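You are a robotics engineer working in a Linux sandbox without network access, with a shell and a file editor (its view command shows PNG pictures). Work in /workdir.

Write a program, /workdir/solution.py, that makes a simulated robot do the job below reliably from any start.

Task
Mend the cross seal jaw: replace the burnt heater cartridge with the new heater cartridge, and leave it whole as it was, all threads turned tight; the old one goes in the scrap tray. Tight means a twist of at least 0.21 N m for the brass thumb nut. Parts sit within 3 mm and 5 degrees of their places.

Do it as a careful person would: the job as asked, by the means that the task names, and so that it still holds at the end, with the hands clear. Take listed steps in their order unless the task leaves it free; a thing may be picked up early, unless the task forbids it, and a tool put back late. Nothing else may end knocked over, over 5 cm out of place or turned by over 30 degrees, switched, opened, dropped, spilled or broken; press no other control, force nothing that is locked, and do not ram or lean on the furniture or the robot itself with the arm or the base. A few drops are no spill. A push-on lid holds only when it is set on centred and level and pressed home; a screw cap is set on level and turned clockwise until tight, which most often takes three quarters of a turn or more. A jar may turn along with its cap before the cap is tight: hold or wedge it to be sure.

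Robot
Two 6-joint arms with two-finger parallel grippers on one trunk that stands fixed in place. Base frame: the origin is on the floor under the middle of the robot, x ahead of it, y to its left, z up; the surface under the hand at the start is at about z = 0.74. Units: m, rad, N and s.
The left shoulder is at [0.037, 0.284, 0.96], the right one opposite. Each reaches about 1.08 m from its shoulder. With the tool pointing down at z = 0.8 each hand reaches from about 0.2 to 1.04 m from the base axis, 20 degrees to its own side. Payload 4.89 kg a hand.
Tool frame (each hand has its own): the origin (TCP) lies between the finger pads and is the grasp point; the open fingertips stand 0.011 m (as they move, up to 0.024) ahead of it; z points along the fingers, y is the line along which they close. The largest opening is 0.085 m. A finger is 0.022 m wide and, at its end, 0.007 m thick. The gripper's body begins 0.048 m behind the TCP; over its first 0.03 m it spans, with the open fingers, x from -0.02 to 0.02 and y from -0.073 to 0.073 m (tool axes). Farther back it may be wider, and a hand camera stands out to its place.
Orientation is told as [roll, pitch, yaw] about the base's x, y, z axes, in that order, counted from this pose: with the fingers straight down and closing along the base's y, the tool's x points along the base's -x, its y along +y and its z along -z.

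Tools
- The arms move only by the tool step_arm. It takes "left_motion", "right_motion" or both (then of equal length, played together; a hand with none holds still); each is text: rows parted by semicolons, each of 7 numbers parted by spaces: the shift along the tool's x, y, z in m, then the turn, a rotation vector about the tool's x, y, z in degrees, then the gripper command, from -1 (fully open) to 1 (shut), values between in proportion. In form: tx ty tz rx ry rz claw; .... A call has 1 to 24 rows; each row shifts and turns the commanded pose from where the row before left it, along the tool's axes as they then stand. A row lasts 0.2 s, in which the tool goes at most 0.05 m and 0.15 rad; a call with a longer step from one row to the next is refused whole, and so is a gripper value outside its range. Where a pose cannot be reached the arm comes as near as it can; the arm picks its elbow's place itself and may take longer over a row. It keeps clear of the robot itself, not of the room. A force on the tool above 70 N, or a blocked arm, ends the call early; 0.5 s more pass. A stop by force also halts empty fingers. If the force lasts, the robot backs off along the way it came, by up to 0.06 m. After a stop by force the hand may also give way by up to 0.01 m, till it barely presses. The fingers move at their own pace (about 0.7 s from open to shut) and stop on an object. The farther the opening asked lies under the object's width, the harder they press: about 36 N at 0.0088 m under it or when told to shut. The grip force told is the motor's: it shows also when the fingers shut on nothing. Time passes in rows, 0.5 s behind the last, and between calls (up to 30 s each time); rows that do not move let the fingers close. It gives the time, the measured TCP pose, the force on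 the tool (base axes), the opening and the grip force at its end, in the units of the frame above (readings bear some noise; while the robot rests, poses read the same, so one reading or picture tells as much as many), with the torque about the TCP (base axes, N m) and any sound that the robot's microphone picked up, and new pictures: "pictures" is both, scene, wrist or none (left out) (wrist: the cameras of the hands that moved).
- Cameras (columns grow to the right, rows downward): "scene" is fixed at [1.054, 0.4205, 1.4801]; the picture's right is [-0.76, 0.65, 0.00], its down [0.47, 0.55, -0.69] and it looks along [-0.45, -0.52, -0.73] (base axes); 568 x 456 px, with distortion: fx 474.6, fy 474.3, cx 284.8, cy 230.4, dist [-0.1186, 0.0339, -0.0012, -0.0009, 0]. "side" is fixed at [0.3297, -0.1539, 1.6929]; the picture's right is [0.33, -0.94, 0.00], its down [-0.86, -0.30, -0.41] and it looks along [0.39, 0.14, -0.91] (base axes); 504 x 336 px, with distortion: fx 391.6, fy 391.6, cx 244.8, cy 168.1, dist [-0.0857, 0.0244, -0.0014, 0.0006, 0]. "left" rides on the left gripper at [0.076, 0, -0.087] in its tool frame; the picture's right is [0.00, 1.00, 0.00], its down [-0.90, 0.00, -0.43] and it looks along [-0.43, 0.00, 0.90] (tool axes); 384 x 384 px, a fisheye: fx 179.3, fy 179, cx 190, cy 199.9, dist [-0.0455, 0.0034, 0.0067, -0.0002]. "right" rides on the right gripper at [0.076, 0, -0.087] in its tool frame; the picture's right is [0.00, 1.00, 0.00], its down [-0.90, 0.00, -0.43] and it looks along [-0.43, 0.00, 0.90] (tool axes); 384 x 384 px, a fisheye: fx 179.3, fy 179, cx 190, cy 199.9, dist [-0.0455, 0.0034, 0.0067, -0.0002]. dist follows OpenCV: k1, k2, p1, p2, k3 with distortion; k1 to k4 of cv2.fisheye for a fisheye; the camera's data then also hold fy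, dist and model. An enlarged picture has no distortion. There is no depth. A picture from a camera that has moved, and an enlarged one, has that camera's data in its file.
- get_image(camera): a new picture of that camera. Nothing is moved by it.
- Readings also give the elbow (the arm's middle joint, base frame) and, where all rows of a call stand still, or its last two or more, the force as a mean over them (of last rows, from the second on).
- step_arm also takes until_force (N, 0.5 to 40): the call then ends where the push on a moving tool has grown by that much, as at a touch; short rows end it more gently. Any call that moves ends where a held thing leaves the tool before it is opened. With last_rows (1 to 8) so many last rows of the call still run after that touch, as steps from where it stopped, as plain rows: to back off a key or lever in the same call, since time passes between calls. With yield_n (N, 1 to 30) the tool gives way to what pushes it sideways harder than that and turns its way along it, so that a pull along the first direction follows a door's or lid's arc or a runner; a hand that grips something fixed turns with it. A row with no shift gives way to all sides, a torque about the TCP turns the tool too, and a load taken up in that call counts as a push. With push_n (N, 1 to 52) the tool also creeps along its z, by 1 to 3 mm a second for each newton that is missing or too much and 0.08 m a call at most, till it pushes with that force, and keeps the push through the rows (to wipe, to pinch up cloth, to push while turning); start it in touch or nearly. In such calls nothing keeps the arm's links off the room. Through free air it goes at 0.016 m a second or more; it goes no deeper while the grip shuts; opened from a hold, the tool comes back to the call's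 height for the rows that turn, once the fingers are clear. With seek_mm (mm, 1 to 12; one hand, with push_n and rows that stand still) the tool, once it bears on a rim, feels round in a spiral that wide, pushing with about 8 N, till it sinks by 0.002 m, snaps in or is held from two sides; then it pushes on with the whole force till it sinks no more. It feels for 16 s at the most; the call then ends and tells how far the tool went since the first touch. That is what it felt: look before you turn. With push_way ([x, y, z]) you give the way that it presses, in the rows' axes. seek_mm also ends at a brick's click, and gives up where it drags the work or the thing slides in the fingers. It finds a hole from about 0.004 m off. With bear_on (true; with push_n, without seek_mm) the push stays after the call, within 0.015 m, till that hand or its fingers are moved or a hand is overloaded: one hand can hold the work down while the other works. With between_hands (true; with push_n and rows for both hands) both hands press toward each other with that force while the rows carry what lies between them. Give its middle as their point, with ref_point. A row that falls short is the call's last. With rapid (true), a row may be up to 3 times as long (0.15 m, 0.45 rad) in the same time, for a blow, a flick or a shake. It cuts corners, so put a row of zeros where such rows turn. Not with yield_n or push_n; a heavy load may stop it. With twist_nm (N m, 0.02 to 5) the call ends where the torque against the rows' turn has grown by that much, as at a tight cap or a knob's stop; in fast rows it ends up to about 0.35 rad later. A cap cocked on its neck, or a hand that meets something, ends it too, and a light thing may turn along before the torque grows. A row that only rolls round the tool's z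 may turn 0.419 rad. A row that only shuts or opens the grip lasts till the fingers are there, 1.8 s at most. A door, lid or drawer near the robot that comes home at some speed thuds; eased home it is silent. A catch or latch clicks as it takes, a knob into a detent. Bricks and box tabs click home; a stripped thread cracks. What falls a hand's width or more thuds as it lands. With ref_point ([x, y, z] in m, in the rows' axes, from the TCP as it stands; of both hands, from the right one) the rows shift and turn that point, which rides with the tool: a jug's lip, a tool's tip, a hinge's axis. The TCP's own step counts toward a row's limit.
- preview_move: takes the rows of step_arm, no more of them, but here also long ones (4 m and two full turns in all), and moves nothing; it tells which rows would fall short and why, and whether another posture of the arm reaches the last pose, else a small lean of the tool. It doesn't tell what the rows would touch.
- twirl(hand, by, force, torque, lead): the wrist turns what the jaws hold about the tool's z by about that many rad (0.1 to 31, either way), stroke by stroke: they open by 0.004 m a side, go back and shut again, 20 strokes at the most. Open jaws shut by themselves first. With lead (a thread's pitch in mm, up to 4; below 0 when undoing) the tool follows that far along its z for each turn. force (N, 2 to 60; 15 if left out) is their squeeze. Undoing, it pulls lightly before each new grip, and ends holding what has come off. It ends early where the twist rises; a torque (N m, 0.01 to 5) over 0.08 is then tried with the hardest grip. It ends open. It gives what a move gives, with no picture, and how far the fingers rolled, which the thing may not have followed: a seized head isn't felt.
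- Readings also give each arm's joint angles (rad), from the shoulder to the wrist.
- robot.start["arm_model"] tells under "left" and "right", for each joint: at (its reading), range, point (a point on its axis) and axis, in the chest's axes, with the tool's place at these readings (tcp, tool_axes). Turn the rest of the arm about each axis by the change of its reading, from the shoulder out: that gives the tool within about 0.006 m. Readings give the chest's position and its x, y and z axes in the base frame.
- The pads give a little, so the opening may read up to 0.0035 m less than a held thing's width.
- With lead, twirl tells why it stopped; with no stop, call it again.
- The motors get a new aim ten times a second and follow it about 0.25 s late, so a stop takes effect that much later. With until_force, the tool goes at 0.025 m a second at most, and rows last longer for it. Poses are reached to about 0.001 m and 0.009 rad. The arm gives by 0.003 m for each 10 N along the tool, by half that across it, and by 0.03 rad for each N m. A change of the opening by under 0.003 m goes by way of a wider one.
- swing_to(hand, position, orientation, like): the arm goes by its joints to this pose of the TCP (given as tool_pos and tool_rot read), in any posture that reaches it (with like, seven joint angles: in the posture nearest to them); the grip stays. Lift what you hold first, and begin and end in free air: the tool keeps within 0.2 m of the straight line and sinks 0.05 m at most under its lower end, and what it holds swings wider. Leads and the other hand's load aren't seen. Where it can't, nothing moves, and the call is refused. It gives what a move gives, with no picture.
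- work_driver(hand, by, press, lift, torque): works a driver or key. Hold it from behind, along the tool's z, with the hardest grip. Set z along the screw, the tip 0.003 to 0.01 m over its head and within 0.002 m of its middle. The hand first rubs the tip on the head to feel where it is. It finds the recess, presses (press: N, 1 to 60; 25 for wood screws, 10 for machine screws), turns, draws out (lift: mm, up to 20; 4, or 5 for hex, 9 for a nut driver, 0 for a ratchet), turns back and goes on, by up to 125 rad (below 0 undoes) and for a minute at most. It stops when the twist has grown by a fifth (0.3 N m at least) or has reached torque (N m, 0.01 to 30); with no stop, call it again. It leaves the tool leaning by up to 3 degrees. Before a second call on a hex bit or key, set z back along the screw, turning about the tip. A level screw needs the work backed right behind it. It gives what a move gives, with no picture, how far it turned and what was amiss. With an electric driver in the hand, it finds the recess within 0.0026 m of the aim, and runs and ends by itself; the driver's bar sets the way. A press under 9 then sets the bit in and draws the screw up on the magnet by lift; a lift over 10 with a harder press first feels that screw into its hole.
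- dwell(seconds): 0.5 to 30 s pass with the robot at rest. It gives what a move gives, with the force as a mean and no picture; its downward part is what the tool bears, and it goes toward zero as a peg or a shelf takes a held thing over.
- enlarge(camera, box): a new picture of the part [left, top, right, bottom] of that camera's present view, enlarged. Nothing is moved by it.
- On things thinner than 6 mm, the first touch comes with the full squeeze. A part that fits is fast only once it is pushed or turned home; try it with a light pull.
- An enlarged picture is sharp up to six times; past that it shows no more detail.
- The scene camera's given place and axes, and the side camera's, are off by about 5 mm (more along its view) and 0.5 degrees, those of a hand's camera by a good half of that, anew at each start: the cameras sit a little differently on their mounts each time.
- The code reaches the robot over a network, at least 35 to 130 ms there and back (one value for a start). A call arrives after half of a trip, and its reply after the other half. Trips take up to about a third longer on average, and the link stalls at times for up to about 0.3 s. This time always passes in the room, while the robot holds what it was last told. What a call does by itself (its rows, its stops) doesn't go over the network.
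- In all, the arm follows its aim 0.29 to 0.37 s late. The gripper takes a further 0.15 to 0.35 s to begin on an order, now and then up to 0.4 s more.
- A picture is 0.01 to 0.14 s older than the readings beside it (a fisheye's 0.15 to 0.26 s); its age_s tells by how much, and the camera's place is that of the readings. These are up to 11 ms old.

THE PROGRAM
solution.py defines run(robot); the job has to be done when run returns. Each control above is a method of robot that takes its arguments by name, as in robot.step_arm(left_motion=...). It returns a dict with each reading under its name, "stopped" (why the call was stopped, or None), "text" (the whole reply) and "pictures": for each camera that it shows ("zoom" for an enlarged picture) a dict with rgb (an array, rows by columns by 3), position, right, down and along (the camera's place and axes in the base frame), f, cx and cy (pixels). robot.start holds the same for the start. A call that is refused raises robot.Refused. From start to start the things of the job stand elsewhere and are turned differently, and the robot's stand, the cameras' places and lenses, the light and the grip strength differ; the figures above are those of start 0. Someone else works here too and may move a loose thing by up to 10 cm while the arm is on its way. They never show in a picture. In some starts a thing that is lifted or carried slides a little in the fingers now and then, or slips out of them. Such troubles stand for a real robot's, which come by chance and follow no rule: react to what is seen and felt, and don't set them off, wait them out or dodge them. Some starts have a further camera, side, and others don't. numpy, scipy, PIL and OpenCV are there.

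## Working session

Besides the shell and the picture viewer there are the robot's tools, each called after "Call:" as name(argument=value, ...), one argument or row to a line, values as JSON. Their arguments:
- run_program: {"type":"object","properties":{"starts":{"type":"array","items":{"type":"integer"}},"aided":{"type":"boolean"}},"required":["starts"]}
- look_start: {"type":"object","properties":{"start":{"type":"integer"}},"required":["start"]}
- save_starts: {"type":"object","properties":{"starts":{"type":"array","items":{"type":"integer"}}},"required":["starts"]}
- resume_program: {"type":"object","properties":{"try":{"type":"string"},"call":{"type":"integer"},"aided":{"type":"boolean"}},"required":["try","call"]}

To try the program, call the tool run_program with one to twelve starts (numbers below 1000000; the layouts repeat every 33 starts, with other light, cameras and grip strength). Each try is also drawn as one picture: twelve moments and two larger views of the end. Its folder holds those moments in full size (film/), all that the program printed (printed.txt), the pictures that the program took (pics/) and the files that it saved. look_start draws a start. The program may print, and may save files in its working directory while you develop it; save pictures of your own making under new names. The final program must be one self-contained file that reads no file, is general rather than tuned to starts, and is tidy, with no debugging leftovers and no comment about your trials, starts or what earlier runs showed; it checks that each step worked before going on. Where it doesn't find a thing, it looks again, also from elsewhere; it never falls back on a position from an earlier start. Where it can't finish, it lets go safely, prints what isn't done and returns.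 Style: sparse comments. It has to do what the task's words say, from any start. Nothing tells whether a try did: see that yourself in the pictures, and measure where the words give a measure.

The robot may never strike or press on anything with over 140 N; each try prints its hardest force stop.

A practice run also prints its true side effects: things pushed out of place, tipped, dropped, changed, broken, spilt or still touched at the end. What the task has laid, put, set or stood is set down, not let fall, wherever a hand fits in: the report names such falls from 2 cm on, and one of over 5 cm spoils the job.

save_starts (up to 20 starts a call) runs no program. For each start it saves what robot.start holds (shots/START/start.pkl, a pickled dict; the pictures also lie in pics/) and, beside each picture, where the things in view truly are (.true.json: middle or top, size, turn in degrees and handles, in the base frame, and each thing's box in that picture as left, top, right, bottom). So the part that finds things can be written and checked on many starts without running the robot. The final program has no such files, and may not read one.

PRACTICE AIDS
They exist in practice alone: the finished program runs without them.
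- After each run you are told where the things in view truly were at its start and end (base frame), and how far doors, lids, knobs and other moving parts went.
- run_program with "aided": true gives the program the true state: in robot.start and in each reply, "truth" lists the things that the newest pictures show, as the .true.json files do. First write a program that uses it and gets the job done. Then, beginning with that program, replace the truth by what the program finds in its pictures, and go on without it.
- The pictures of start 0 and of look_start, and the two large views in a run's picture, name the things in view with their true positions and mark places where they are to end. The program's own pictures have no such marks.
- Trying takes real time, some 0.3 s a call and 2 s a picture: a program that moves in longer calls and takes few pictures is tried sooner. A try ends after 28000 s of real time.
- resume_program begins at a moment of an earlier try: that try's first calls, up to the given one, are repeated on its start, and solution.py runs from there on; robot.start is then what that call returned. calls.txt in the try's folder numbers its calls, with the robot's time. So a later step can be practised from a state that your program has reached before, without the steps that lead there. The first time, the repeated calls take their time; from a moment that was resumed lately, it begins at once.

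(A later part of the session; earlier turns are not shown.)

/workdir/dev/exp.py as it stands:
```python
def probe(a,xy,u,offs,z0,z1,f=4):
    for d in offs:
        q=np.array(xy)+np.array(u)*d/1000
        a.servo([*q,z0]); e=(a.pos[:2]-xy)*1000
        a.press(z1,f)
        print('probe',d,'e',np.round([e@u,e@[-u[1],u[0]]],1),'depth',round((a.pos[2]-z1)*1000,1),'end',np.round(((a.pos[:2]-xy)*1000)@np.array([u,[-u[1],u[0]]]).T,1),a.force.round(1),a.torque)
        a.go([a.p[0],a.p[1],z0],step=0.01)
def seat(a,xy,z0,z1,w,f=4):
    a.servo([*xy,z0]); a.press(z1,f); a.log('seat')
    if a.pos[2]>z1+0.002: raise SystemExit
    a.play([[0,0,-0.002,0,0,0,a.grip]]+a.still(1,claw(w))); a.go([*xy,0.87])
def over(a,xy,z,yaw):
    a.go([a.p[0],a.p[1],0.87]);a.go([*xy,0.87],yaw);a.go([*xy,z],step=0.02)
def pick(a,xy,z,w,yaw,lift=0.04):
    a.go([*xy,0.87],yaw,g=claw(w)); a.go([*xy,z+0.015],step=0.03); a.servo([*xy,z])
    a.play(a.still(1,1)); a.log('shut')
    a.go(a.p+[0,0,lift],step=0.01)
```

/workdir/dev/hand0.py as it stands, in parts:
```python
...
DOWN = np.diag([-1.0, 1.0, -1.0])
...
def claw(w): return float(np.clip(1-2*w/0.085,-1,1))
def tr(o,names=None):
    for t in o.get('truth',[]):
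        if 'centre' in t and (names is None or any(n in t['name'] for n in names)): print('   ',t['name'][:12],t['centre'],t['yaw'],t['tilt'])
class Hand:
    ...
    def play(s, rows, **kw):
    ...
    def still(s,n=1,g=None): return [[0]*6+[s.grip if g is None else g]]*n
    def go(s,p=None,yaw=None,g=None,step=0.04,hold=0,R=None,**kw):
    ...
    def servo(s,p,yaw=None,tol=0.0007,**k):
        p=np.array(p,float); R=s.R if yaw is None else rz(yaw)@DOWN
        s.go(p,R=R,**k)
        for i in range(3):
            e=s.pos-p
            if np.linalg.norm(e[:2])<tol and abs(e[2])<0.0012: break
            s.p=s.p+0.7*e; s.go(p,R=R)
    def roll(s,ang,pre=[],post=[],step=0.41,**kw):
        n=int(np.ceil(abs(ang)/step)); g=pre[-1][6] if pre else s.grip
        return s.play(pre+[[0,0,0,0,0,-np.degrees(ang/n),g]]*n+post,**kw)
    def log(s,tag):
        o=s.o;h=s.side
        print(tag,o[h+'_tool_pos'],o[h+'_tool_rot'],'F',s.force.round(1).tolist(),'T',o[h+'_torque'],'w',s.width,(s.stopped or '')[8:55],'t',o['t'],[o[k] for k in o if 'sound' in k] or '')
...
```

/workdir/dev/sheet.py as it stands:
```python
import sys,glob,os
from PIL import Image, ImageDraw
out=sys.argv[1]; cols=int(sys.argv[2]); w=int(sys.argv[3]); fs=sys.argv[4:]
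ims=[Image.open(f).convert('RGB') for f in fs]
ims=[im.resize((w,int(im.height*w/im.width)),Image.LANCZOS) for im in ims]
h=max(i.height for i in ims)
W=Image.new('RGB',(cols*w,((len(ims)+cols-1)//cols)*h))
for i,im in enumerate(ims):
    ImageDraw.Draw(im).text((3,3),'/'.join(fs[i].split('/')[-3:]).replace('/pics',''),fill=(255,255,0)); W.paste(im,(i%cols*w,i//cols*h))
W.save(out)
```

Call:
resume_program(
  try="012_start0",
  call=261,
  aided=true,
)

```text
start 0: the program ran to its end; ended at 437 s after 28 calls; force stops 0; side effects: jaw bar is still touched; picture: runs/013_start0/film.png
truly, at the start (base frame, m): spare jaw block middle [0.658, 0.058, 0.78], turned -164.0 degrees; new heater cartridge middle [0.725, 0.19, 0.746], turned -22.0 degrees; ribbed crimp bar middle [0.658, 0.058, 0.784], turned -164.0 degrees; ceramic bush middle [0.723, 0.077, 0.798], turned -164.0 degrees; ceramic bush middle [0.592, 0.04, 0.798], turned -164.0 degrees; brass thumb nut middle [0.723, 0.077, 0.814], turned -164.0 degrees; brass thumb nut middle [0.592, 0.04, 0.814], turned -164.0 degrees; scrap tray top [0.795, -0.2, 0.744], turned -90.0 degrees; scrap tray middle [0.795, -0.2, 0.756], turned -90.0 degrees
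truly, at the end (base frame, m): spare jaw block middle [0.658, 0.058, 0.78], turned -164.0 degrees; new heater cartridge middle [0.657, 0.059, 0.778], turned 16.0 degrees; ribbed crimp bar middle [0.657, 0.058, 0.788], turned -164.0 degrees; ceramic bush middle [0.602, 0.229, 0.748], turned 180.0 degrees; ceramic bush middle [0.529, 0.23, 0.748], turned 180.0 degrees; brass thumb nut middle [0.53, 0.161, 0.748], turned -108.0 degrees; brass thumb nut middle [0.6, 0.161, 0.748], turned -139.0 degrees; burnt heater cartridge middle [0.7, -0.08, 0.746], turned -180.0 degrees; scrap tray top [0.795, -0.2, 0.744], turned -90.0 degrees; scrap tray middle [0.795, -0.2, 0.756], turned -90.0 degrees; jaw leaflet middle [1.02, -0.025, 0.873], turned -88.0 degrees
probe -3 e [-2.4  0.1] depth 13.3 end [-1.8 -0.9] [-0.5  1.1  1.1] [-0.01  0.26 -0.1 ]
probe -2 e [-2.4  0.5] depth 13.1 end [-2.9  0.2] [-0.5  1.5  3.1] [-0.08  0.38 -0.07]
probe 2 e [ 1.4 -0.3] depth 7.5 end [1.1 0.5] [-7.2 -2.  -2.7] [-0.04  0.18 -0.02]
probe 3 e [1.5 0.3] depth 6.6 end [ 1.6 -0.9] [-0.4 -0.2 -5.1] [ 0.    0.04 -0.02]
seat [0.6579, 0.0579, 0.8103] [0.003, 0.012, 0.278] F [3.5, 0.2, -4.3] T [0.03, -0.16, -0.02] w 0.034  t 437.2
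```

```bash
cd /workdir; tail -1 runs/013*/calls.txt; grep -E "probe|seat" runs/013*/printed.txt | head -6
```

```text
289 437.2 s step_arm
probe -3 e [-2.4  0.1] depth 13.3 end [-1.8 -0.9] [-0.5  1.1  1.1] [-0.01  0.26 -0.1 ]
probe -2 e [-2.4  0.5] depth 13.1 end [-2.9  0.2] [-0.5  1.5  3.1] [-0.08  0.38 -0.07]
probe 2 e [ 1.4 -0.3] depth 7.5 end [1.1 0.5] [-7.2 -2.  -2.7] [-0.04  0.18 -0.02]
probe 3 e [1.5 0.3] depth 6.6 end [ 1.6 -0.9] [-0.4 -0.2 -5.1] [ 0.    0.04 -0.02]
seat [0.6579, 0.0579, 0.8103] [0.003, 0.012, 0.278] F [3.5, 0.2, -4.3] T [0.03, -0.16, -0.02] w 0.034  t 437.2 
```

```bash
cd /workdir; cat dev/hand0.py dev/exp.py > solution.py; cat >> solution.py <<'E'
def slide(a,z1,f=6):
    for k in range(5):
        a.go([*(a.p[:2]+a.force[:2]*0.00015),z1-0.004],step=0.005,until_force=f); a.log(' slide')
        if a.pos[2]<z1+0.002: break
    a.go([*a.p[:2],a.pos[2]-0.004],hold=2); a.log(' pressed')
def run(robot):
    a=Hand(robot,'left',1.0)
    A=(0.592,0.040);B=(0.723,0.077);C=(0.6575,0.0585); Y=np.radians(16)
    u=np.array([np.cos(Y),np.sin(Y)]);v=np.array([-u[1],u[0]])
    slide(a,0.8065)
    a.play([[0,0,-0.002,0,0,0,a.grip]]+a.still(1,claw(0.05))); a.go([*C,0.87])
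    pick(a,(0.529,0.23),0.7675,0.04,0)
    over(a,A,0.856,Y)
    probe(a,A,u,[-3,-2,2,3],0.851,0.838)
    a.servo([*(A+u*0.0035),0.850])
    a.play(a.still(4),push_n=8,seek_mm=5); a.log('seek'); print(a.o['text'].split('chest axes')[1]); a.p=a.pos.copy()
    slide(a,0.8175)
    a.play([[0,0,-0.002,0,0,0,a.grip]]+a.still(1,claw(0.04))); a.go([*A,0.87])
    pick(a,(0.602,0.229),0.7675,0.04,0)
    over(a,B,0.856,Y); a.servo([*B,0.851])
    slide(a,0.8175)
    a.play([[0,0,-0.002,0,0,0,a.grip]]+a.still(1,claw(0.04))); a.go([*B,0.87])
    pick(a,(0.6,0.161),0.767,0.046,0)
    over(a,A,0.856,2.4)
    probe(a,A,u,[-3,-2,2,3,0],0.851,0.839)
    tr(robot.get_image(camera='scene'))
E
```

```text
(no output)
```

Call:
resume_program(
  try="013_start0",
  call=289,
  aided=true,
)

```text
start 0: the program ran to its end; ended at 572 s after 112 calls; force stops 1, the hardest at 76 N; side effects: jaw nut is still touched; picture: runs/014_start0/film.png
truly, at the start (base frame, m): spare jaw block middle [0.658, 0.058, 0.78], turned -164.0 degrees; new heater cartridge middle [0.725, 0.19, 0.746], turned -22.0 degrees; ribbed crimp bar middle [0.658, 0.058, 0.784], turned -164.0 degrees; ceramic bush middle [0.723, 0.077, 0.798], turned -164.0 degrees; ceramic bush middle [0.592, 0.04, 0.798], turned -164.0 degrees; brass thumb nut middle [0.723, 0.077, 0.814], turned -164.0 degrees; brass thumb nut middle [0.592, 0.04, 0.814], turned -164.0 degrees; scrap tray top [0.795, -0.2, 0.744], turned -90.0 degrees; scrap tray middle [0.795, -0.2, 0.756], turned -90.0 degrees
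truly, at the end (base frame, m): spare jaw block middle [0.658, 0.058, 0.78], turned -164.0 degrees; new heater cartridge middle [0.659, 0.059, 0.778], turned 16.0 degrees; ribbed crimp bar middle [0.674, 0.063, 0.812], turned -164.0 degrees; ceramic bush middle [0.742, 0.189, 0.75], turned 13.0 degrees; ceramic bush middle [0.608, 0.041, 0.804], turned 162.0 degrees; brass thumb nut middle [0.53, 0.161, 0.748], turned -108.0 degrees; brass thumb nut middle [0.594, 0.04, 0.833], turned 0.0 degrees; burnt heater cartridge middle [0.7, -0.08, 0.746], turned -180.0 degrees; scrap tray top [0.795, -0.2, 0.744], turned -90.0 degrees; scrap tray middle [0.795, -0.2, 0.756], turned -90.0 degrees; jaw leaflet middle [1.02, -0.025, 0.873], turned -88.0 degrees
eft hand): the force on the tool cha t 500.3 
 slide [0.6, 0.0437, 0.845] [-0.105, -0.117, 0.302] F [-0.3, 0.4, 1.4] T [0.0, -0.02, 0.02] w 0.0207 in row 3 (left hand): the force on the tool cha t 501.4 
 slide [0.6011, 0.0438, 0.8437] [-0.103, -0.12, 0.304] F [3.2, 1.1, -0.2] T [0.01, -0.11, -0.01] w 0.0207 in row 3 (left hand): the force on the tool cha t 502.5 
 pressed [0.6012, 0.044, 0.841] [-0.104, -0.12, 0.304] F [4.7, 1.1, 1.6] T [0.01, -0.07, 0.02] w 0.0207  t 503.9 
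shut [0.6018, 0.2286, 0.767] [0.002, 0.002, -0.002] F [-0.2, 0.2, 0.1] T [0.01, 0.01, 0.05] w 0.0224  t 513.2 
 slide [0.722, 0.0761, 0.861] [0.0, -0.008, 0.276] F [-5.6, -1.4, 6.4] T [0.0, 0.12, -0.01] w 0.0224 in row 2 (left hand): the force on the tool pas t 523.7 
 slide [0.7226, 0.0759, 0.8614] [0.0, -0.012, 0.278] F [-1.0, 0.6, 2.8] T [0.04, -0.01, 0.06] w 0.0224 in row 3 (left hand): the force on the tool cha t 524.9 
 slide [0.7234, 0.0751, 0.8616] [0.0, -0.012, 0.278] F [-2.3, 0.7, 1.7] T [0.04, 0.04, 0.04] w 0.0224 in row 2 (left hand): the force on the tool cha t 525.9 
 slide [0.7234, 0.0751, 0.8616] [-0.002, -0.012, 0.278] F [-1.1, 0.2, 0.8] T [0.0, -0.02, -0.03] w 0.0224 in row 2 (left hand): the force on the tool cha t 527.0 
 slide [0.7234, 0.0751, 0.8616] [-0.002, -0.012, 0.278] F [-0.7, 0.4, 1.0] T [-0.01, 0.0, 0.0] w 0.0224 in row 3 (left hand): the force on the tool cha t 528.1 
 pressed [0.7233, 0.0753, 0.8615] [-0.005, -0.017, 0.276] F [-2.3, -2.5, 9.5] T [-0.03, -0.06, 0.01] w 0.0224  t 529.4 
shut [0.6004, 0.1612, 0.7668] [0.002, -0.003, 0.0] F [0.2, -0.1, 0.0] T [0.01, 0.0, 0.05] w 0.0294  t 538.6 
probe -3 e [-2.7  0.6] depth 7.8 end [-2.2 -1. ] [0.2 1.2 4.1] [ 0.05 -0.01  0.03]
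probe -2 e [-2.1  0.4] depth 7.7 end [-1.9 -0.2] [-1.6  0.6  6.4] [0.05 0.   0.01]
probe 2 e [ 2.1 -0.1] depth 7.6 end [ 2.8 -0.3] [-1.3  0.3  6.5] [ 0.03  0.07 -0.03]
probe 3 e [ 2.9 -0.5] depth 7.4 end [2.5 0.7] [-0.5 -2.4  4.1] [-0.1   0.01  0.  ]
probe 0 e [0.7 0.1] depth 4.7 end [ 0.3 -0.5] [-3.5  1.5  1. ] [0.04 0.06 0.  ]
    spare jaw bl [0.658, 0.058, 0.78] -164.0 0
    new heater c [0.659, 0.059, 0.778] 16.0 23
    ribbed crimp [0.674, 0.063, 0.812] -164.0 18
    ceramic bush [0.742, 0.189, 0.75] 13.0 90
    ceramic bush [0.608, 0.041, 0.804] 162.0 18
    brass thumb  [0.53, 0.161, 0.748] -108.0 0
    brass thumb  [0.594, 0.04, 0.833] 0.0 1
    burnt heater [0.7, -0.08, 0.746] -180.0 0
    scrap tray [0.795, -0.2, 0.756] -90.0 0
    jaw leaflet [1.02, -0.025, 0.873] -88.0 0
```

```bash
cd /workdir; tail -1 runs/014*/calls.txt; cat runs/014*/printed.txt | head -16
```

```text
401 572.0 s get_image
 slide [0.6632, 0.0604, 0.8513] [0.0, -0.002, 0.277] F [0.4, -0.2, -3.0] T [0.01, -0.03, -0.03] w 0.0343 in row 2 (left hand): the force on the tool cha t 436.7 
 slide [0.6632, 0.0604, 0.8514] [0.0, -0.002, 0.279] F [-0.3, 0.7, -4.1] T [0.02, 0.0, 0.0] w 0.0343 in row 1 (left hand): the force on the tool cha t 437.6 
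 slide [0.663, 0.0601, 0.8513] [0.0, -0.002, 0.277] F [0.0, -0.3, -4.6] T [0.0, 0.01, -0.02] w 0.0343 in row 2 (left hand): the force on the tool cha t 438.6 
 slide [0.6632, 0.0601, 0.8512] [0.0, -0.003, 0.279] F [-0.5, -0.3, -2.6] T [0.04, -0.15, 0.0] w 0.0343 in row 2 (left hand): the force on the tool cha t 439.7 
 slide [0.6632, 0.0602, 0.8513] [0.0, -0.002, 0.279] F [-0.7, 0.4, -5.2] T [0.0, -0.01, -0.02] w 0.0343 in row 2 (left hand): the force on the tool cha t 440.8 
 pressed [0.6635, 0.0602, 0.8512] [0.0, -0.003, 0.277] F [-0.8, 0.8, 3.2] T [0.16, -0.27, 0.05] w 0.0343  t 442.1 
shut [0.5287, 0.23, 0.7675] [0.0, 0.002, 0.005] F [0.2, 0.1, 0.0] T [-0.03, -0.04, 0.01] w 0.0219  t 451.3 
probe -3 e [-1.7  0.3] depth 20.3 end [-1.6  0. ] [-1.8  1.2  9.6] [-0.02  0.09 -0.04]
probe -2 e [-1.6  0. ] depth 20.4 end [-1.7 -0.4] [0.1 2.2 9.6] [ 0.06  0.05 -0.04]
probe 2 e [ 1.5 -0.9] depth 20.3 end [ 3.6 -0.1] [ 0.8 -4.   8.4] [-0.1   0.04 -0.03]
probe 3 e [ 3.6 -0.2] depth 20.4 end [ 4.3 -0.3] [-2.   0.6  9.2] [0.06 0.09 0.02]
seek [0.5996, 0.0438, 0.8451] [-0.105, -0.117, 0.304] F [-0.2, 0.3, 9.9] T [0.0, 0.01, 0.0] w 0.0207 in row 4 (left hand): it sank and bears again,  t 497.0 
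: [[1.0, 0.0, 0.0], [0.0, 1.0, 0.0], [0.0, 0.0, 1.0]]
stopped in row 4 (left hand): it sank and bears again, or is held from two sides; the commanded pose is now the measured one
 slide [0.5997, 0.0438, 0.8451] [-0.105, -0.117, 0.302] F [0.8, 0.4, 1.7] T [0.01, 0.0, 0.02] w 0.0207 in row 2 (left hand): the force on the tool cha t 498.1 
 slide [0.5997, 0.0438, 0.8451] [-0.105, -0.115, 0.302] F [1.0, 0.4, 1.6] T [0.0, 0.02, 0.0] w 0.0207 in row 3 (left hand): the force on the tool cha t 499.2 
```

```bash
cd /workdir; cat >> dev/exp.py <<'E'
import pickle
def project(pic,P):
    P=np.atleast_2d(P)-pic['position']
    c=np.stack([P@pic['right'],P@pic['down'],P@pic['along']],1)
    d=pic.get('dist')
    r=np.hypot(c[:,0],c[:,1])+1e-12; t=np.arctan2(r,c[:,2])
    td=t*(1+d[0]*t**2+d[1]*t**4+d[2]*t**6+d[3]*t**8); x,y=c[:,0]/r*td,c[:,1]/r*td
    return np.stack([pic['f']*x+pic['cx'],pic.get('fy',pic['f'])*y+pic['cy']],1)
DATA=[]
def keep(a,tag,o,key):
    DATA.append(dict(tag=tag,pic=o['pictures'][key],pos=a.pos.copy(),rot=a.rot.copy(),width=a.width,truth=o.get('truth')))
    pickle.dump(DATA,open('data.pkl','wb'))
def zoom(robot,a,tag,P,r):
    st=robot.start; pic=dict(st['pictures'][a.side]); p0=np.array(st[a.side+'_tool_pos']); R0=Rot.from_euler('xyz',st[a.side+'_tool_rot']).as_matrix()@DOWN
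    pts=np.array(P)+r*np.array([[1,0,0],[-1,0,0],[0,1,0],[0,-1,0],[.7,.7,0],[-.7,.7,0],[.7,-.7,0],[-.7,-.7,0]])
    uv=project(pic,(pts-a.pos)@a.rot@R0.T+p0); lo,hi=uv.min(0),uv.max(0); c=(lo+hi)/2; h=max(hi-lo)/2
    box=[int(v) for v in np.clip([*(c-h),*(c+h)],0,383)]
    o=robot.enlarge(camera=a.side,box=box); keep(a,tag,o,'zoom'); DATA[-1]['box']=box
    return o
def thing(o,n):
    return [t for t in o['truth'] if n in t['name'] and 'centre' in t]
def reach(p,rmax=0.89):
    p=np.array(p,float); d=p[:2]-[0.06,0.42]; r=np.linalg.norm(d); lim=np.hypot(np.sqrt(0.80**2-(p[2]+0.242-0.96)**2)+0.1,0.134)
    if r>lim: p[:2]=[0.06,0.42]+d*lim/r
    return p
E
cat dev/hand0.py dev/exp.py > solution.py; cat >> solution.py <<'E'
def run(robot):
    a=Hand(robot,'left'); b=Hand(robot,'right')
    b.go([0.48,-0.36,1.05],step=0.048)
    J=thing(robot.start,'block')[0]; C=np.array(J['centre'][:2])
    a.go([0.70,0.12,1.06],0,hold=2); o=robot.get_image(camera='left'); keep(a,'survey',o,'left')
    keep(a,'tile',robot.enlarge(camera='left',box=[80,80,300,300]),'zoom')
    for z,ys in ((0.96,(0,1.6,-1.6)),(0.86,(-1.6,0,1.6))):
        for i,y in enumerate(ys):
            if i==0: a.go(reach([*C,z]),hold=2)
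            else: a.roll(y-np.arctan2(a.R[1,1],a.R[0,1])+np.pi/2 if False else y-ys[i-1],post=a.still(2))
            o=zoom(robot,a,'cal',[*C,0.75],0.125)
    a.roll(-1.6)
    for k in range(3):
        t=(thing(o,'new') or thing(robot.start,'new'))[0]; P=np.array(t['centre'][:2]); y=(np.radians(t['yaw'])+np.pi/2)%np.pi-np.pi/2
        a.go(reach([*P,0.86]),y,hold=2); o=zoom(robot,a,'rod',[*P,0.746],0.07)
        t2=thing(o,'new')
        if t2 and np.linalg.norm(t2[0]['centre'][:2]-P)<0.002: break
        print('MOVED',t,t2); o=robot.get_image(camera='left')
    a.go([*P,0.785],g=claw(0.026),step=0.03); a.servo([*P,0.7683]); a.play(a.still(1,1)); o=zoom(robot,a,'held',[*P,0.746],0.065)
    def rel():
        t=thing(a.o,'new')
        print('t',a.o['t'],'w',a.width,[((a.rot.T@(np.array(x['centre'])-a.pos)*1000).round(0).tolist(),x['tilt']) for x in t],a.stopped or '',[a.o[k] for k in a.o if 'sound' in k] or '')
    a.go([*P,0.86],step=0.02); rel()
    for k in range(8):
        a.go([0.62,0.3,0.86] if k%2==0 else [*P,0.86]); rel()
        if a.width<0.005: break
    o=zoom(robot,a,'held2',[*a.pos[:2],a.pos[2]-0.022],0.065)
    a.go([*a.p[:2],0.78]); a.go([*a.p[:2],0.76],step=0.004,until_force=3); a.play(a.still(1,claw(0.03))); a.go([*a.p[:2],0.86])
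E
cat > dev/last.sh <<'E'
cd /workdir; ls -d runs/* | tail -1 | sed 's/runs\///; s/_.*//'
E
```

```text
(no output)
```

Call:
run_program(
  starts=[102,104,105,107,109,110,117,119],
  aided=true,
)

```text
start 102: the program ran to its end; ended at 40 s after 38 calls; force stops 0; side effects: none; picture: runs/015_start102/film.png
truly, at the start (base frame, m): spare jaw block middle [0.673, 0.019, 0.78], turned -133.0 degrees; new heater cartridge middle [0.582, 0.231, 0.746], turned -167.0 degrees; ribbed crimp bar middle [0.673, 0.019, 0.784], turned -133.0 degrees; ceramic bush middle [0.719, 0.069, 0.798], turned -133.0 degrees; ceramic bush middle [0.627, -0.031, 0.798], turned -133.0 degrees; brass thumb nut middle [0.719, 0.069, 0.814], turned -133.0 degrees; brass thumb nut middle [0.627, -0.031, 0.814], turned -133.0 degrees; scrap tray top [0.795, -0.25, 0.744], turned -90.0 degrees; scrap tray middle [0.795, -0.25, 0.756], turned -90.0 degrees; jaw leaflet middle [1.053, 0.037, 0.873], turned -104.0 degrees
truly, at the end (base frame, m): spare jaw block middle [0.673, 0.019, 0.78], turned -133.0 degrees; new heater cartridge middle [0.582, 0.231, 0.746], turned -167.0 degrees; ribbed crimp bar middle [0.673, 0.019, 0.784], turned -133.0 degrees; ceramic bush middle [0.719, 0.069, 0.798], turned -133.0 degrees; ceramic bush middle [0.627, -0.031, 0.798], turned -133.0 degrees; brass thumb nut middle [0.719, 0.069, 0.814], turned -133.0 degrees; brass thumb nut middle [0.627, -0.031, 0.814], turned -133.0 degrees; scrap tray top [0.795, -0.25, 0.744], turned -90.0 degrees
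t 26.3 w 0.0124 [([1.0, 1.0, 22.0], 0)]  
t 27.3 w 0.0124 [([0.0, 0.0, 22.0], 0)]  
t 28.4 w 0.0124 [([1.0, -0.0, 22.0], 0)]  
t 29.5 w 0.0124 [([1.0, -0.0, 22.0], 0)]  
t 30.6 w 0.0124 [([1.0, 0.0, 23.0], 0)]  
t 31.6 w 0.0124 [([0.0, 0.0, 22.0], 0)]  
t 32.7 w 0.0124 [([1.0, -0.0, 22.0], 0)]  
t 33.8 w 0.0124 [([1.0, 0.0, 22.0], 0)]  
t 34.8 w 0.0124 [([0.0, 0.0, 22.0], 0)]

start 104: the program ran to its end; ended at 49 s after 38 calls; force stops 0; side effects: none; picture: runs/015_start104/film.png
truly, at the start (base frame, m): spare jaw block middle [0.708, 0.211, 0.78], turned -45.0 degrees; new heater cartridge middle [0.707, 0.447, 0.746], turned 142.0 degrees; ribbed crimp bar middle [0.708, 0.211, 0.784], turned -45.0 degrees; ceramic bush middle [0.66, 0.259, 0.798], turned -45.0 degrees; ceramic bush middle [0.756, 0.162, 0.798], turned -45.0 degrees; brass thumb nut middle [0.66, 0.259, 0.814], turned -45.0 degrees; brass thumb nut middle [0.756, 0.162, 0.814], turned -45.0 degrees; scrap tray top [0.706, -0.039, 0.744], turned 179.0 degrees; scrap tray middle [0.706, -0.039, 0.756], turned 179.0 degrees
truly, at the end (base frame, m): spare jaw block middle [0.708, 0.211, 0.78], turned -45.0 degrees; new heater cartridge middle [0.709, 0.446, 0.746], turned 142.0 degrees; ribbed crimp bar middle [0.708, 0.211, 0.784], turned -45.0 degrees; ceramic bush middle [0.66, 0.259, 0.798], turned -45.0 degrees; ceramic bush middle [0.756, 0.162, 0.798], turned -45.0 degrees; brass thumb nut middle [0.66, 0.259, 0.814], turned -45.0 degrees; brass thumb nut middle [0.756, 0.162, 0.814], turned -45.0 degrees; scrap tray top [0.706, -0.039, 0.744], turned 179.0 degrees; jaw leaflet middle [0.983, 0.195, 0.873], turned -75.0 degrees
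t 29.1 w 0.0124 [([1.0, -0.0, 21.0], 1)]  
t 30.8 w 0.0124 [([1.0, 0.0, 21.0], 1)]  
t 32.5 w 0.0124 [([0.0, -0.0, 21.0], 1)]  
t 34.3 w 0.0124 [([1.0, -0.0, 21.0], 1)]  
t 36.0 w 0.0124 [([1.0, 0.0, 21.0], 1)]  
t 37.7 w 0.0124 [([1.0, 0.0, 21.0], 1)]  
t 39.4 w 0.0124 [([1.0, 1.0, 21.0], 1)]  
t 41.2 w 0.0124 [([1.0, 0.0, 21.0], 1)]  
t 42.9 w 0.0124 [([1.0, -0.0, 22.0], 1)]

start 105: the program ran to its end; ended at 50 s after 38 calls; force stops 0; side effects: none; picture: runs/015_start105/film.png
truly, at the start (base frame, m): spare jaw block middle [0.765, 0.068, 0.78], turned -111.0 degrees; new heater cartridge middle [0.847, 0.354, 0.746], turned 88.0 degrees; ribbed crimp bar middle [0.765, 0.068, 0.784], turned -111.0 degrees; ceramic bush middle [0.789, 0.131, 0.798], turned -111.0 degrees; ceramic bush middle [0.741, 0.004, 0.798], turned -111.0 degrees; brass thumb nut middle [0.789, 0.131, 0.814], turned -111.0 degrees; brass thumb nut middle [0.741, 0.004, 0.814], turned -111.0 degrees; scrap tray top [0.745, -0.2, 0.744], turned -90.0 degrees; scrap tray middle [0.745, -0.2, 0.756], turned -90.0 degrees; jaw leaflet middle [1.027, 0.192, 0.873], turned -95.0 degrees
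truly, at the end (base frame, m): spare jaw block middle [0.765, 0.068, 0.78], turned -111.0 degrees; new heater cartridge middle [0.847, 0.355, 0.746], turned 88.0 degrees; ribbed crimp bar middle [0.765, 0.068, 0.784], turned -111.0 degrees; ceramic bush middle [0.789, 0.131, 0.798], turned -111.0 degrees; ceramic bush middle [0.741, 0.004, 0.798], turned -111.0 degrees; brass thumb nut middle [0.789, 0.131, 0.814], turned -111.0 degrees; brass thumb nut middle [0.741, 0.004, 0.814], turned -111.0 degrees; scrap tray top [0.745, -0.2, 0.744], turned -90.0 degrees; jaw leaflet middle [1.027, 0.192, 0.873], turned -95.0 degrees; scrap tray middle [0.745, -0.2, 0.756], turned -90.0 degrees
t 28.7 w 0.0125 [([-1.0, -0.0, 22.0], 0)]  
t 30.6 w 0.0125 [([0.0, 0.0, 22.0], 1)]  
t 32.5 w 0.0125 [([-0.0, 1.0, 22.0], 0)]  
t 34.4 w 0.0125 [([-0.0, -0.0, 23.0], 0)]  
t 36.4 w 0.0125 [([-1.0, -0.0, 22.0], 1)]  
t 38.3 w 0.0125 [([-0.0, -1.0, 22.0], 0)]  
t 40.2 w 0.0125 [([0.0, 0.0, 23.0], 1)]  
t 42.1 w 0.0125 [([0.0, -0.0, 22.0], 0)]  
t 44.2 w 0.0125 [([-0.0, 0.0, 22.0], 0)]

start 107: the program ran to its end; ended at 48 s after 38 calls; force stops 0; side effects: none; picture: runs/015_start107/film.png
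truly, at the start (base frame, m): spare jaw block middle [0.633, 0.138, 0.78], turned -74.0 degrees; new heater cartridge middle [0.761, 0.178, 0.746], turned -93.0 degrees; ribbed crimp bar middle [0.633, 0.138, 0.784], turned -74.0 degrees; ceramic bush middle [0.614, 0.203, 0.798], turned -74.0 degrees; ceramic bush middle [0.651, 0.072, 0.798], turned -74.0 degrees; brass thumb nut middle [0.614, 0.203, 0.814], turned -74.0 degrees; brass thumb nut middle [0.651, 0.072, 0.814], turned -74.0 degrees; scrap tray top [0.745, -0.2, 0.744], turned -90.0 degrees; scrap tray middle [0.745, -0.2, 0.756], turned -90.0 degrees
truly, at the end (base frame, m): spare jaw block middle [0.633, 0.138, 0.78], turned -74.0 degrees; new heater cartridge middle [0.761, 0.178, 0.746], turned -93.0 degrees; ribbed crimp bar middle [0.633, 0.138, 0.784], turned -74.0 degrees; ceramic bush middle [0.614, 0.203, 0.798], turned -74.0 degrees; ceramic bush middle [0.651, 0.072, 0.798], turned -74.0 degrees; brass thumb nut middle [0.614, 0.203, 0.814], turned -74.0 degrees; brass thumb nut middle [0.651, 0.072, 0.814], turned -74.0 degrees; scrap tray top [0.745, -0.2, 0.744], turned -90.0 degrees; jaw leaflet middle [1.022, 0.11, 0.873], turned -98.0 degrees; scrap tray middle [0.745, -0.2, 0.756], turned -90.0 degrees
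t 28.5 w 0.0123 [([0.0, 1.0, 21.0], 1)]  
t 30.2 w 0.0123 [([0.0, -0.0, 21.0], 1)]  
t 31.9 w 0.0123 [([0.0, -0.0, 21.0], 1)]  
t 33.6 w 0.0123 [([1.0, -0.0, 21.0], 1)]  
t 35.3 w 0.0123 [([0.0, -0.0, 21.0], 1)]  
t 37.2 w 0.0123 [([0.0, -0.0, 22.0], 1)]  
t 39.1 w 0.0123 [([1.0, 0.0, 22.0], 1)]  
t 40.8 w 0.0123 [([-0.0, -0.0, 21.0], 1)]  
t 42.5 w 0.0123 [([0.0, -0.0, 21.0], 1)]

start 109: the program ran to its end; ended at 49 s after 37 calls; force stops 0; side effects: none; picture: runs/015_start109/film.png
truly, at the start (base frame, m): spare jaw block middle [0.711, 0.092, 0.78], turned -96.0 degrees; new heater cartridge middle [0.832, 0.206, 0.746], turned 44.0 degrees; ribbed crimp bar middle [0.711, 0.092, 0.784], turned -96.0 degrees; ceramic bush middle [0.718, 0.159, 0.798], turned -96.0 degrees; ceramic bush middle [0.704, 0.024, 0.798], turned -96.0 degrees; brass thumb nut middle [0.718, 0.159, 0.814], turned -96.0 degrees; brass thumb nut middle [0.704, 0.024, 0.814], turned -96.0 degrees; scrap tray top [0.845, -0.2, 0.744], turned -90.0 degrees; scrap tray middle [0.845, -0.2, 0.756], turned -90.0 degrees
truly, at the end (base frame, m): spare jaw block middle [0.711, 0.092, 0.78], turned -96.0 degrees; new heater cartridge middle [0.832, 0.206, 0.746], turned 44.0 degrees; ribbed crimp bar middle [0.711, 0.092, 0.784], turned -96.0 degrees; ceramic bush middle [0.718, 0.159, 0.798], turned -96.0 degrees; ceramic bush middle [0.704, 0.024, 0.798], turned -96.0 degrees; brass thumb nut middle [0.718, 0.159, 0.814], turned -96.0 degrees; brass thumb nut middle [0.704, 0.024, 0.814], turned -96.0 degrees; scrap tray top [0.845, -0.2, 0.744], turned -90.0 degrees; jaw leaflet middle [1.116, 0.192, 0.873], turned -78.0 degrees; scrap tray middle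 [0.845, -0.2, 0.756], turned -90.0 degrees
t 27.5 w 0.0122 [([-0.0, -0.0, 21.0], 2)]  
t 29.4 w 0.0122 [([0.0, 0.0, 22.0], 2)]  
t 31.4 w 0.0122 [([-0.0, -0.0, 23.0], 2)]  
t 33.4 w 0.0122 [([0.0, -0.0, 22.0], 2)]  
t 35.4 w 0.0122 [([-0.0, -0.0, 22.0], 2)]  
t 37.4 w 0.0122 [([0.0, 0.0, 22.0], 2)]  
t 39.4 w 0.0122 [([0.0, -0.0, 22.0], 2)]  
t 41.4 w 0.0122 [([-0.0, -0.0, 22.0], 2)]  
t 43.3 w 0.0122 [([-0.0, 0.0, 22.0], 2)]

start 110: the program ran to its end; ended at 49 s after 34 calls; force stops 0; side effects: none; picture: runs/015_start110/film.png
truly, at the start (base frame, m): spare jaw block middle [0.793, 0.077, 0.78], turned -73.0 degrees; new heater cartridge middle [0.637, 0.045, 0.746], turned -143.0 degrees; ribbed crimp bar middle [0.793, 0.077, 0.784], turned -73.0 degrees; ceramic bush middle [0.772, 0.142, 0.798], turned -73.0 degrees; ceramic bush middle [0.813, 0.013, 0.798], turned -73.0 degrees; brass thumb nut middle [0.772, 0.142, 0.814], turned -73.0 degrees; brass thumb nut middle [0.813, 0.013, 0.814], turned -73.0 degrees; scrap tray top [0.745, -0.2, 0.744], turned -90.0 degrees; scrap tray middle [0.745, -0.2, 0.756], turned -90.0 degrees
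truly, at the end (base frame, m): spare jaw block middle [0.793, 0.077, 0.78], turned -73.0 degrees; new heater cartridge middle [0.64, 0.067, 0.746], turned -142.0 degrees; ribbed crimp bar middle [0.793, 0.077, 0.784], turned -73.0 degrees; ceramic bush middle [0.772, 0.142, 0.798], turned -73.0 degrees; ceramic bush middle [0.813, 0.013, 0.798], turned -73.0 degrees; brass thumb nut middle [0.772, 0.142, 0.814], turned -73.0 degrees; brass thumb nut middle [0.813, 0.013, 0.814], turned -73.0 degrees; scrap tray top [0.745, -0.2, 0.744], turned -90.0 degrees; scrap tray middle [0.745, -0.2, 0.756], turned -90.0 degrees; jaw leaflet middle [1.028, 0.174, 0.873], turned -97.0 degrees
t 29.1 w 0.0125 [([1.0, -1.0, 22.0], 0)]  
t 31.2 w 0.0125 [([1.0, -0.0, 22.0], 0)]  
t 34.3 w 0.0125 [([1.0, 0.0, 22.0], 0)]  
t 37.3 w 0.0125 [([1.0, -0.0, 23.0], 0)]  
t 39.5 w 0.0 [([-16.0, 5.0, 112.0], 152)]

start 117: the program ran to its end; ended at 46 s after 37 calls; force stops 0; side effects: none; picture: runs/015_start117/film.png
truly, at the start (base frame, m): spare jaw block middle [0.705, 0.038, 0.78], turned -127.0 degrees; new heater cartridge middle [0.772, 0.215, 0.746], turned 7.0 degrees; ribbed crimp bar middle [0.705, 0.038, 0.784], turned -127.0 degrees; ceramic bush middle [0.746, 0.092, 0.798], turned -127.0 degrees; ceramic bush middle [0.665, -0.017, 0.798], turned -127.0 degrees; brass thumb nut middle [0.746, 0.092, 0.814], turned -127.0 degrees; brass thumb nut middle [0.665, -0.017, 0.814], turned -127.0 degrees; scrap tray top [0.745, -0.25, 0.744], turned -90.0 degrees; scrap tray middle [0.745, -0.25, 0.756], turned -90.0 degrees
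truly, at the end (base frame, m): spare jaw block middle [0.705, 0.038, 0.78], turned -127.0 degrees; new heater cartridge middle [0.772, 0.215, 0.746], turned 7.0 degrees; ribbed crimp bar middle [0.705, 0.038, 0.784], turned -127.0 degrees; ceramic bush middle [0.746, 0.092, 0.798], turned -127.0 degrees; ceramic bush middle [0.665, -0.017, 0.798], turned -127.0 degrees; brass thumb nut middle [0.746, 0.092, 0.814], turned -127.0 degrees; brass thumb nut middle [0.665, -0.017, 0.814], turned -127.0 degrees; scrap tray top [0.745, -0.25, 0.744], turned -90.0 degrees; jaw leaflet middle [1.004, -0.059, 0.873], turned -91.0 degrees; scrap tray middle [0.745, -0.25, 0.756], turned -90.0 degrees
t 25.9 w 0.0123 [([-0.0, -1.0, 22.0], 0)]  
t 27.7 w 0.0123 [([-0.0, 0.0, 22.0], 0)]  
t 29.5 w 0.0123 [([-0.0, 0.0, 22.0], 0)]  
t 31.2 w 0.0123 [([-0.0, -1.0, 22.0], 0)]  
t 33.0 w 0.0123 [([-0.0, 0.0, 21.0], 0)]  
t 34.8 w 0.0123 [([-0.0, -0.0, 22.0], 0)]  
t 36.5 w 0.0123 [([0.0, -0.0, 21.0], 0)]  
t 38.3 w 0.0123 [([-0.0, -0.0, 21.0], 0)]  
t 40.0 w 0.0123 [([0.0, 0.0, 22.0], 0)]

start 119: the program ran to its end; ended at 44 s after 39 calls; force stops 0; side effects: none; picture: runs/015_start119/film.png
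truly, at the start (base frame, m): spare jaw block middle [0.741, 0.053, 0.78], turned -140.0 degrees; new heater cartridge middle [0.646, 0.212, 0.746], turned -1.0 degrees; ribbed crimp bar middle [0.741, 0.053, 0.784], turned -140.0 degrees; ceramic bush middle [0.792, 0.097, 0.798], turned -140.0 degrees; ceramic bush middle [0.689, 0.009, 0.798], turned -140.0 degrees; brass thumb nut middle [0.792, 0.097, 0.814], turned -140.0 degrees; brass thumb nut middle [0.689, 0.009, 0.814], turned -140.0 degrees; scrap tray top [0.718, -0.17, 0.744], turned 11.0 degrees; scrap tray middle [0.718, -0.17, 0.756], turned 11.0 degrees
truly, at the end (base frame, m): spare jaw block middle [0.741, 0.053, 0.78], turned -140.0 degrees; new heater cartridge middle [0.645, 0.211, 0.746], turned -1.0 degrees; ribbed crimp bar middle [0.741, 0.053, 0.784], turned -140.0 degrees; ceramic bush middle [0.792, 0.097, 0.798], turned -140.0 degrees; ceramic bush middle [0.689, 0.009, 0.798], turned -140.0 degrees; brass thumb nut middle [0.792, 0.097, 0.814], turned -140.0 degrees; brass thumb nut middle [0.689, 0.009, 0.814], turned -140.0 degrees; scrap tray top [0.718, -0.17, 0.744], turned 11.0 degrees; scrap tray middle [0.718, -0.17, 0.756], turned 11.0 degrees; jaw leaflet middle [1.043, 0.034, 0.873], turned -108.0 degrees
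t 27.6 w 0.0121 [([0.0, 0.0, 22.0], 1)]  
t 28.9 w 0.0121 [([1.0, -1.0, 22.0], 1)]  
t 30.2 w 0.0121 [([1.0, 0.0, 21.0], 1)]  
t 31.5 w 0.0121 [([0.0, 1.0, 22.0], 1)]  
t 32.8 w 0.0121 [([0.0, -0.0, 21.0], 1)]  
t 34.1 w 0.0121 [([1.0, -0.0, 22.0], 1)]  
t 35.4 w 0.0121 [([0.0, -0.0, 22.0], 1)]  
t 36.7 w 0.0121 [([0.0, 0.0, 22.0], 1)]  
t 38.0 w 0.0121 [([0.0, 0.0, 22.0], 1)]
```

```bash
cd /workdir; ls runs/015_start110 runs/015_start110/pics | tr '\n' ' '; python3 dev/sheet.py view/a.png 5 390 $(for s in 102 105 110 119; do ls runs/015_start$s/pics/*.png | grep -v 000_ | sed -n '1p;2p;3p;7p;9p'; done)
```

```text
runs/015_start110: calls.txt data.pkl film film.png pics printed.txt solution.py  runs/015_start110/pics: 000_left.json 000_left.png 000_right.json 000_right.png 000_scene.json 000_scene.png 000_side.json 000_side.png 003_left.json 003_left.png 005_zoom.json 005_zoom.png 007_zoom.json 007_zoom.png 009_zoom.json 009_zoom.png 012_zoom.json 012_zoom.png 014_zoom.json 014_zoom.png 016_zoom.json 016_zoom.png 019_zoom.json 019_zoom.png 022_zoom.json 022_zoom.png 028_zoom.json 028_zoom.png 037_zoom.json 037_zoom.png 
```

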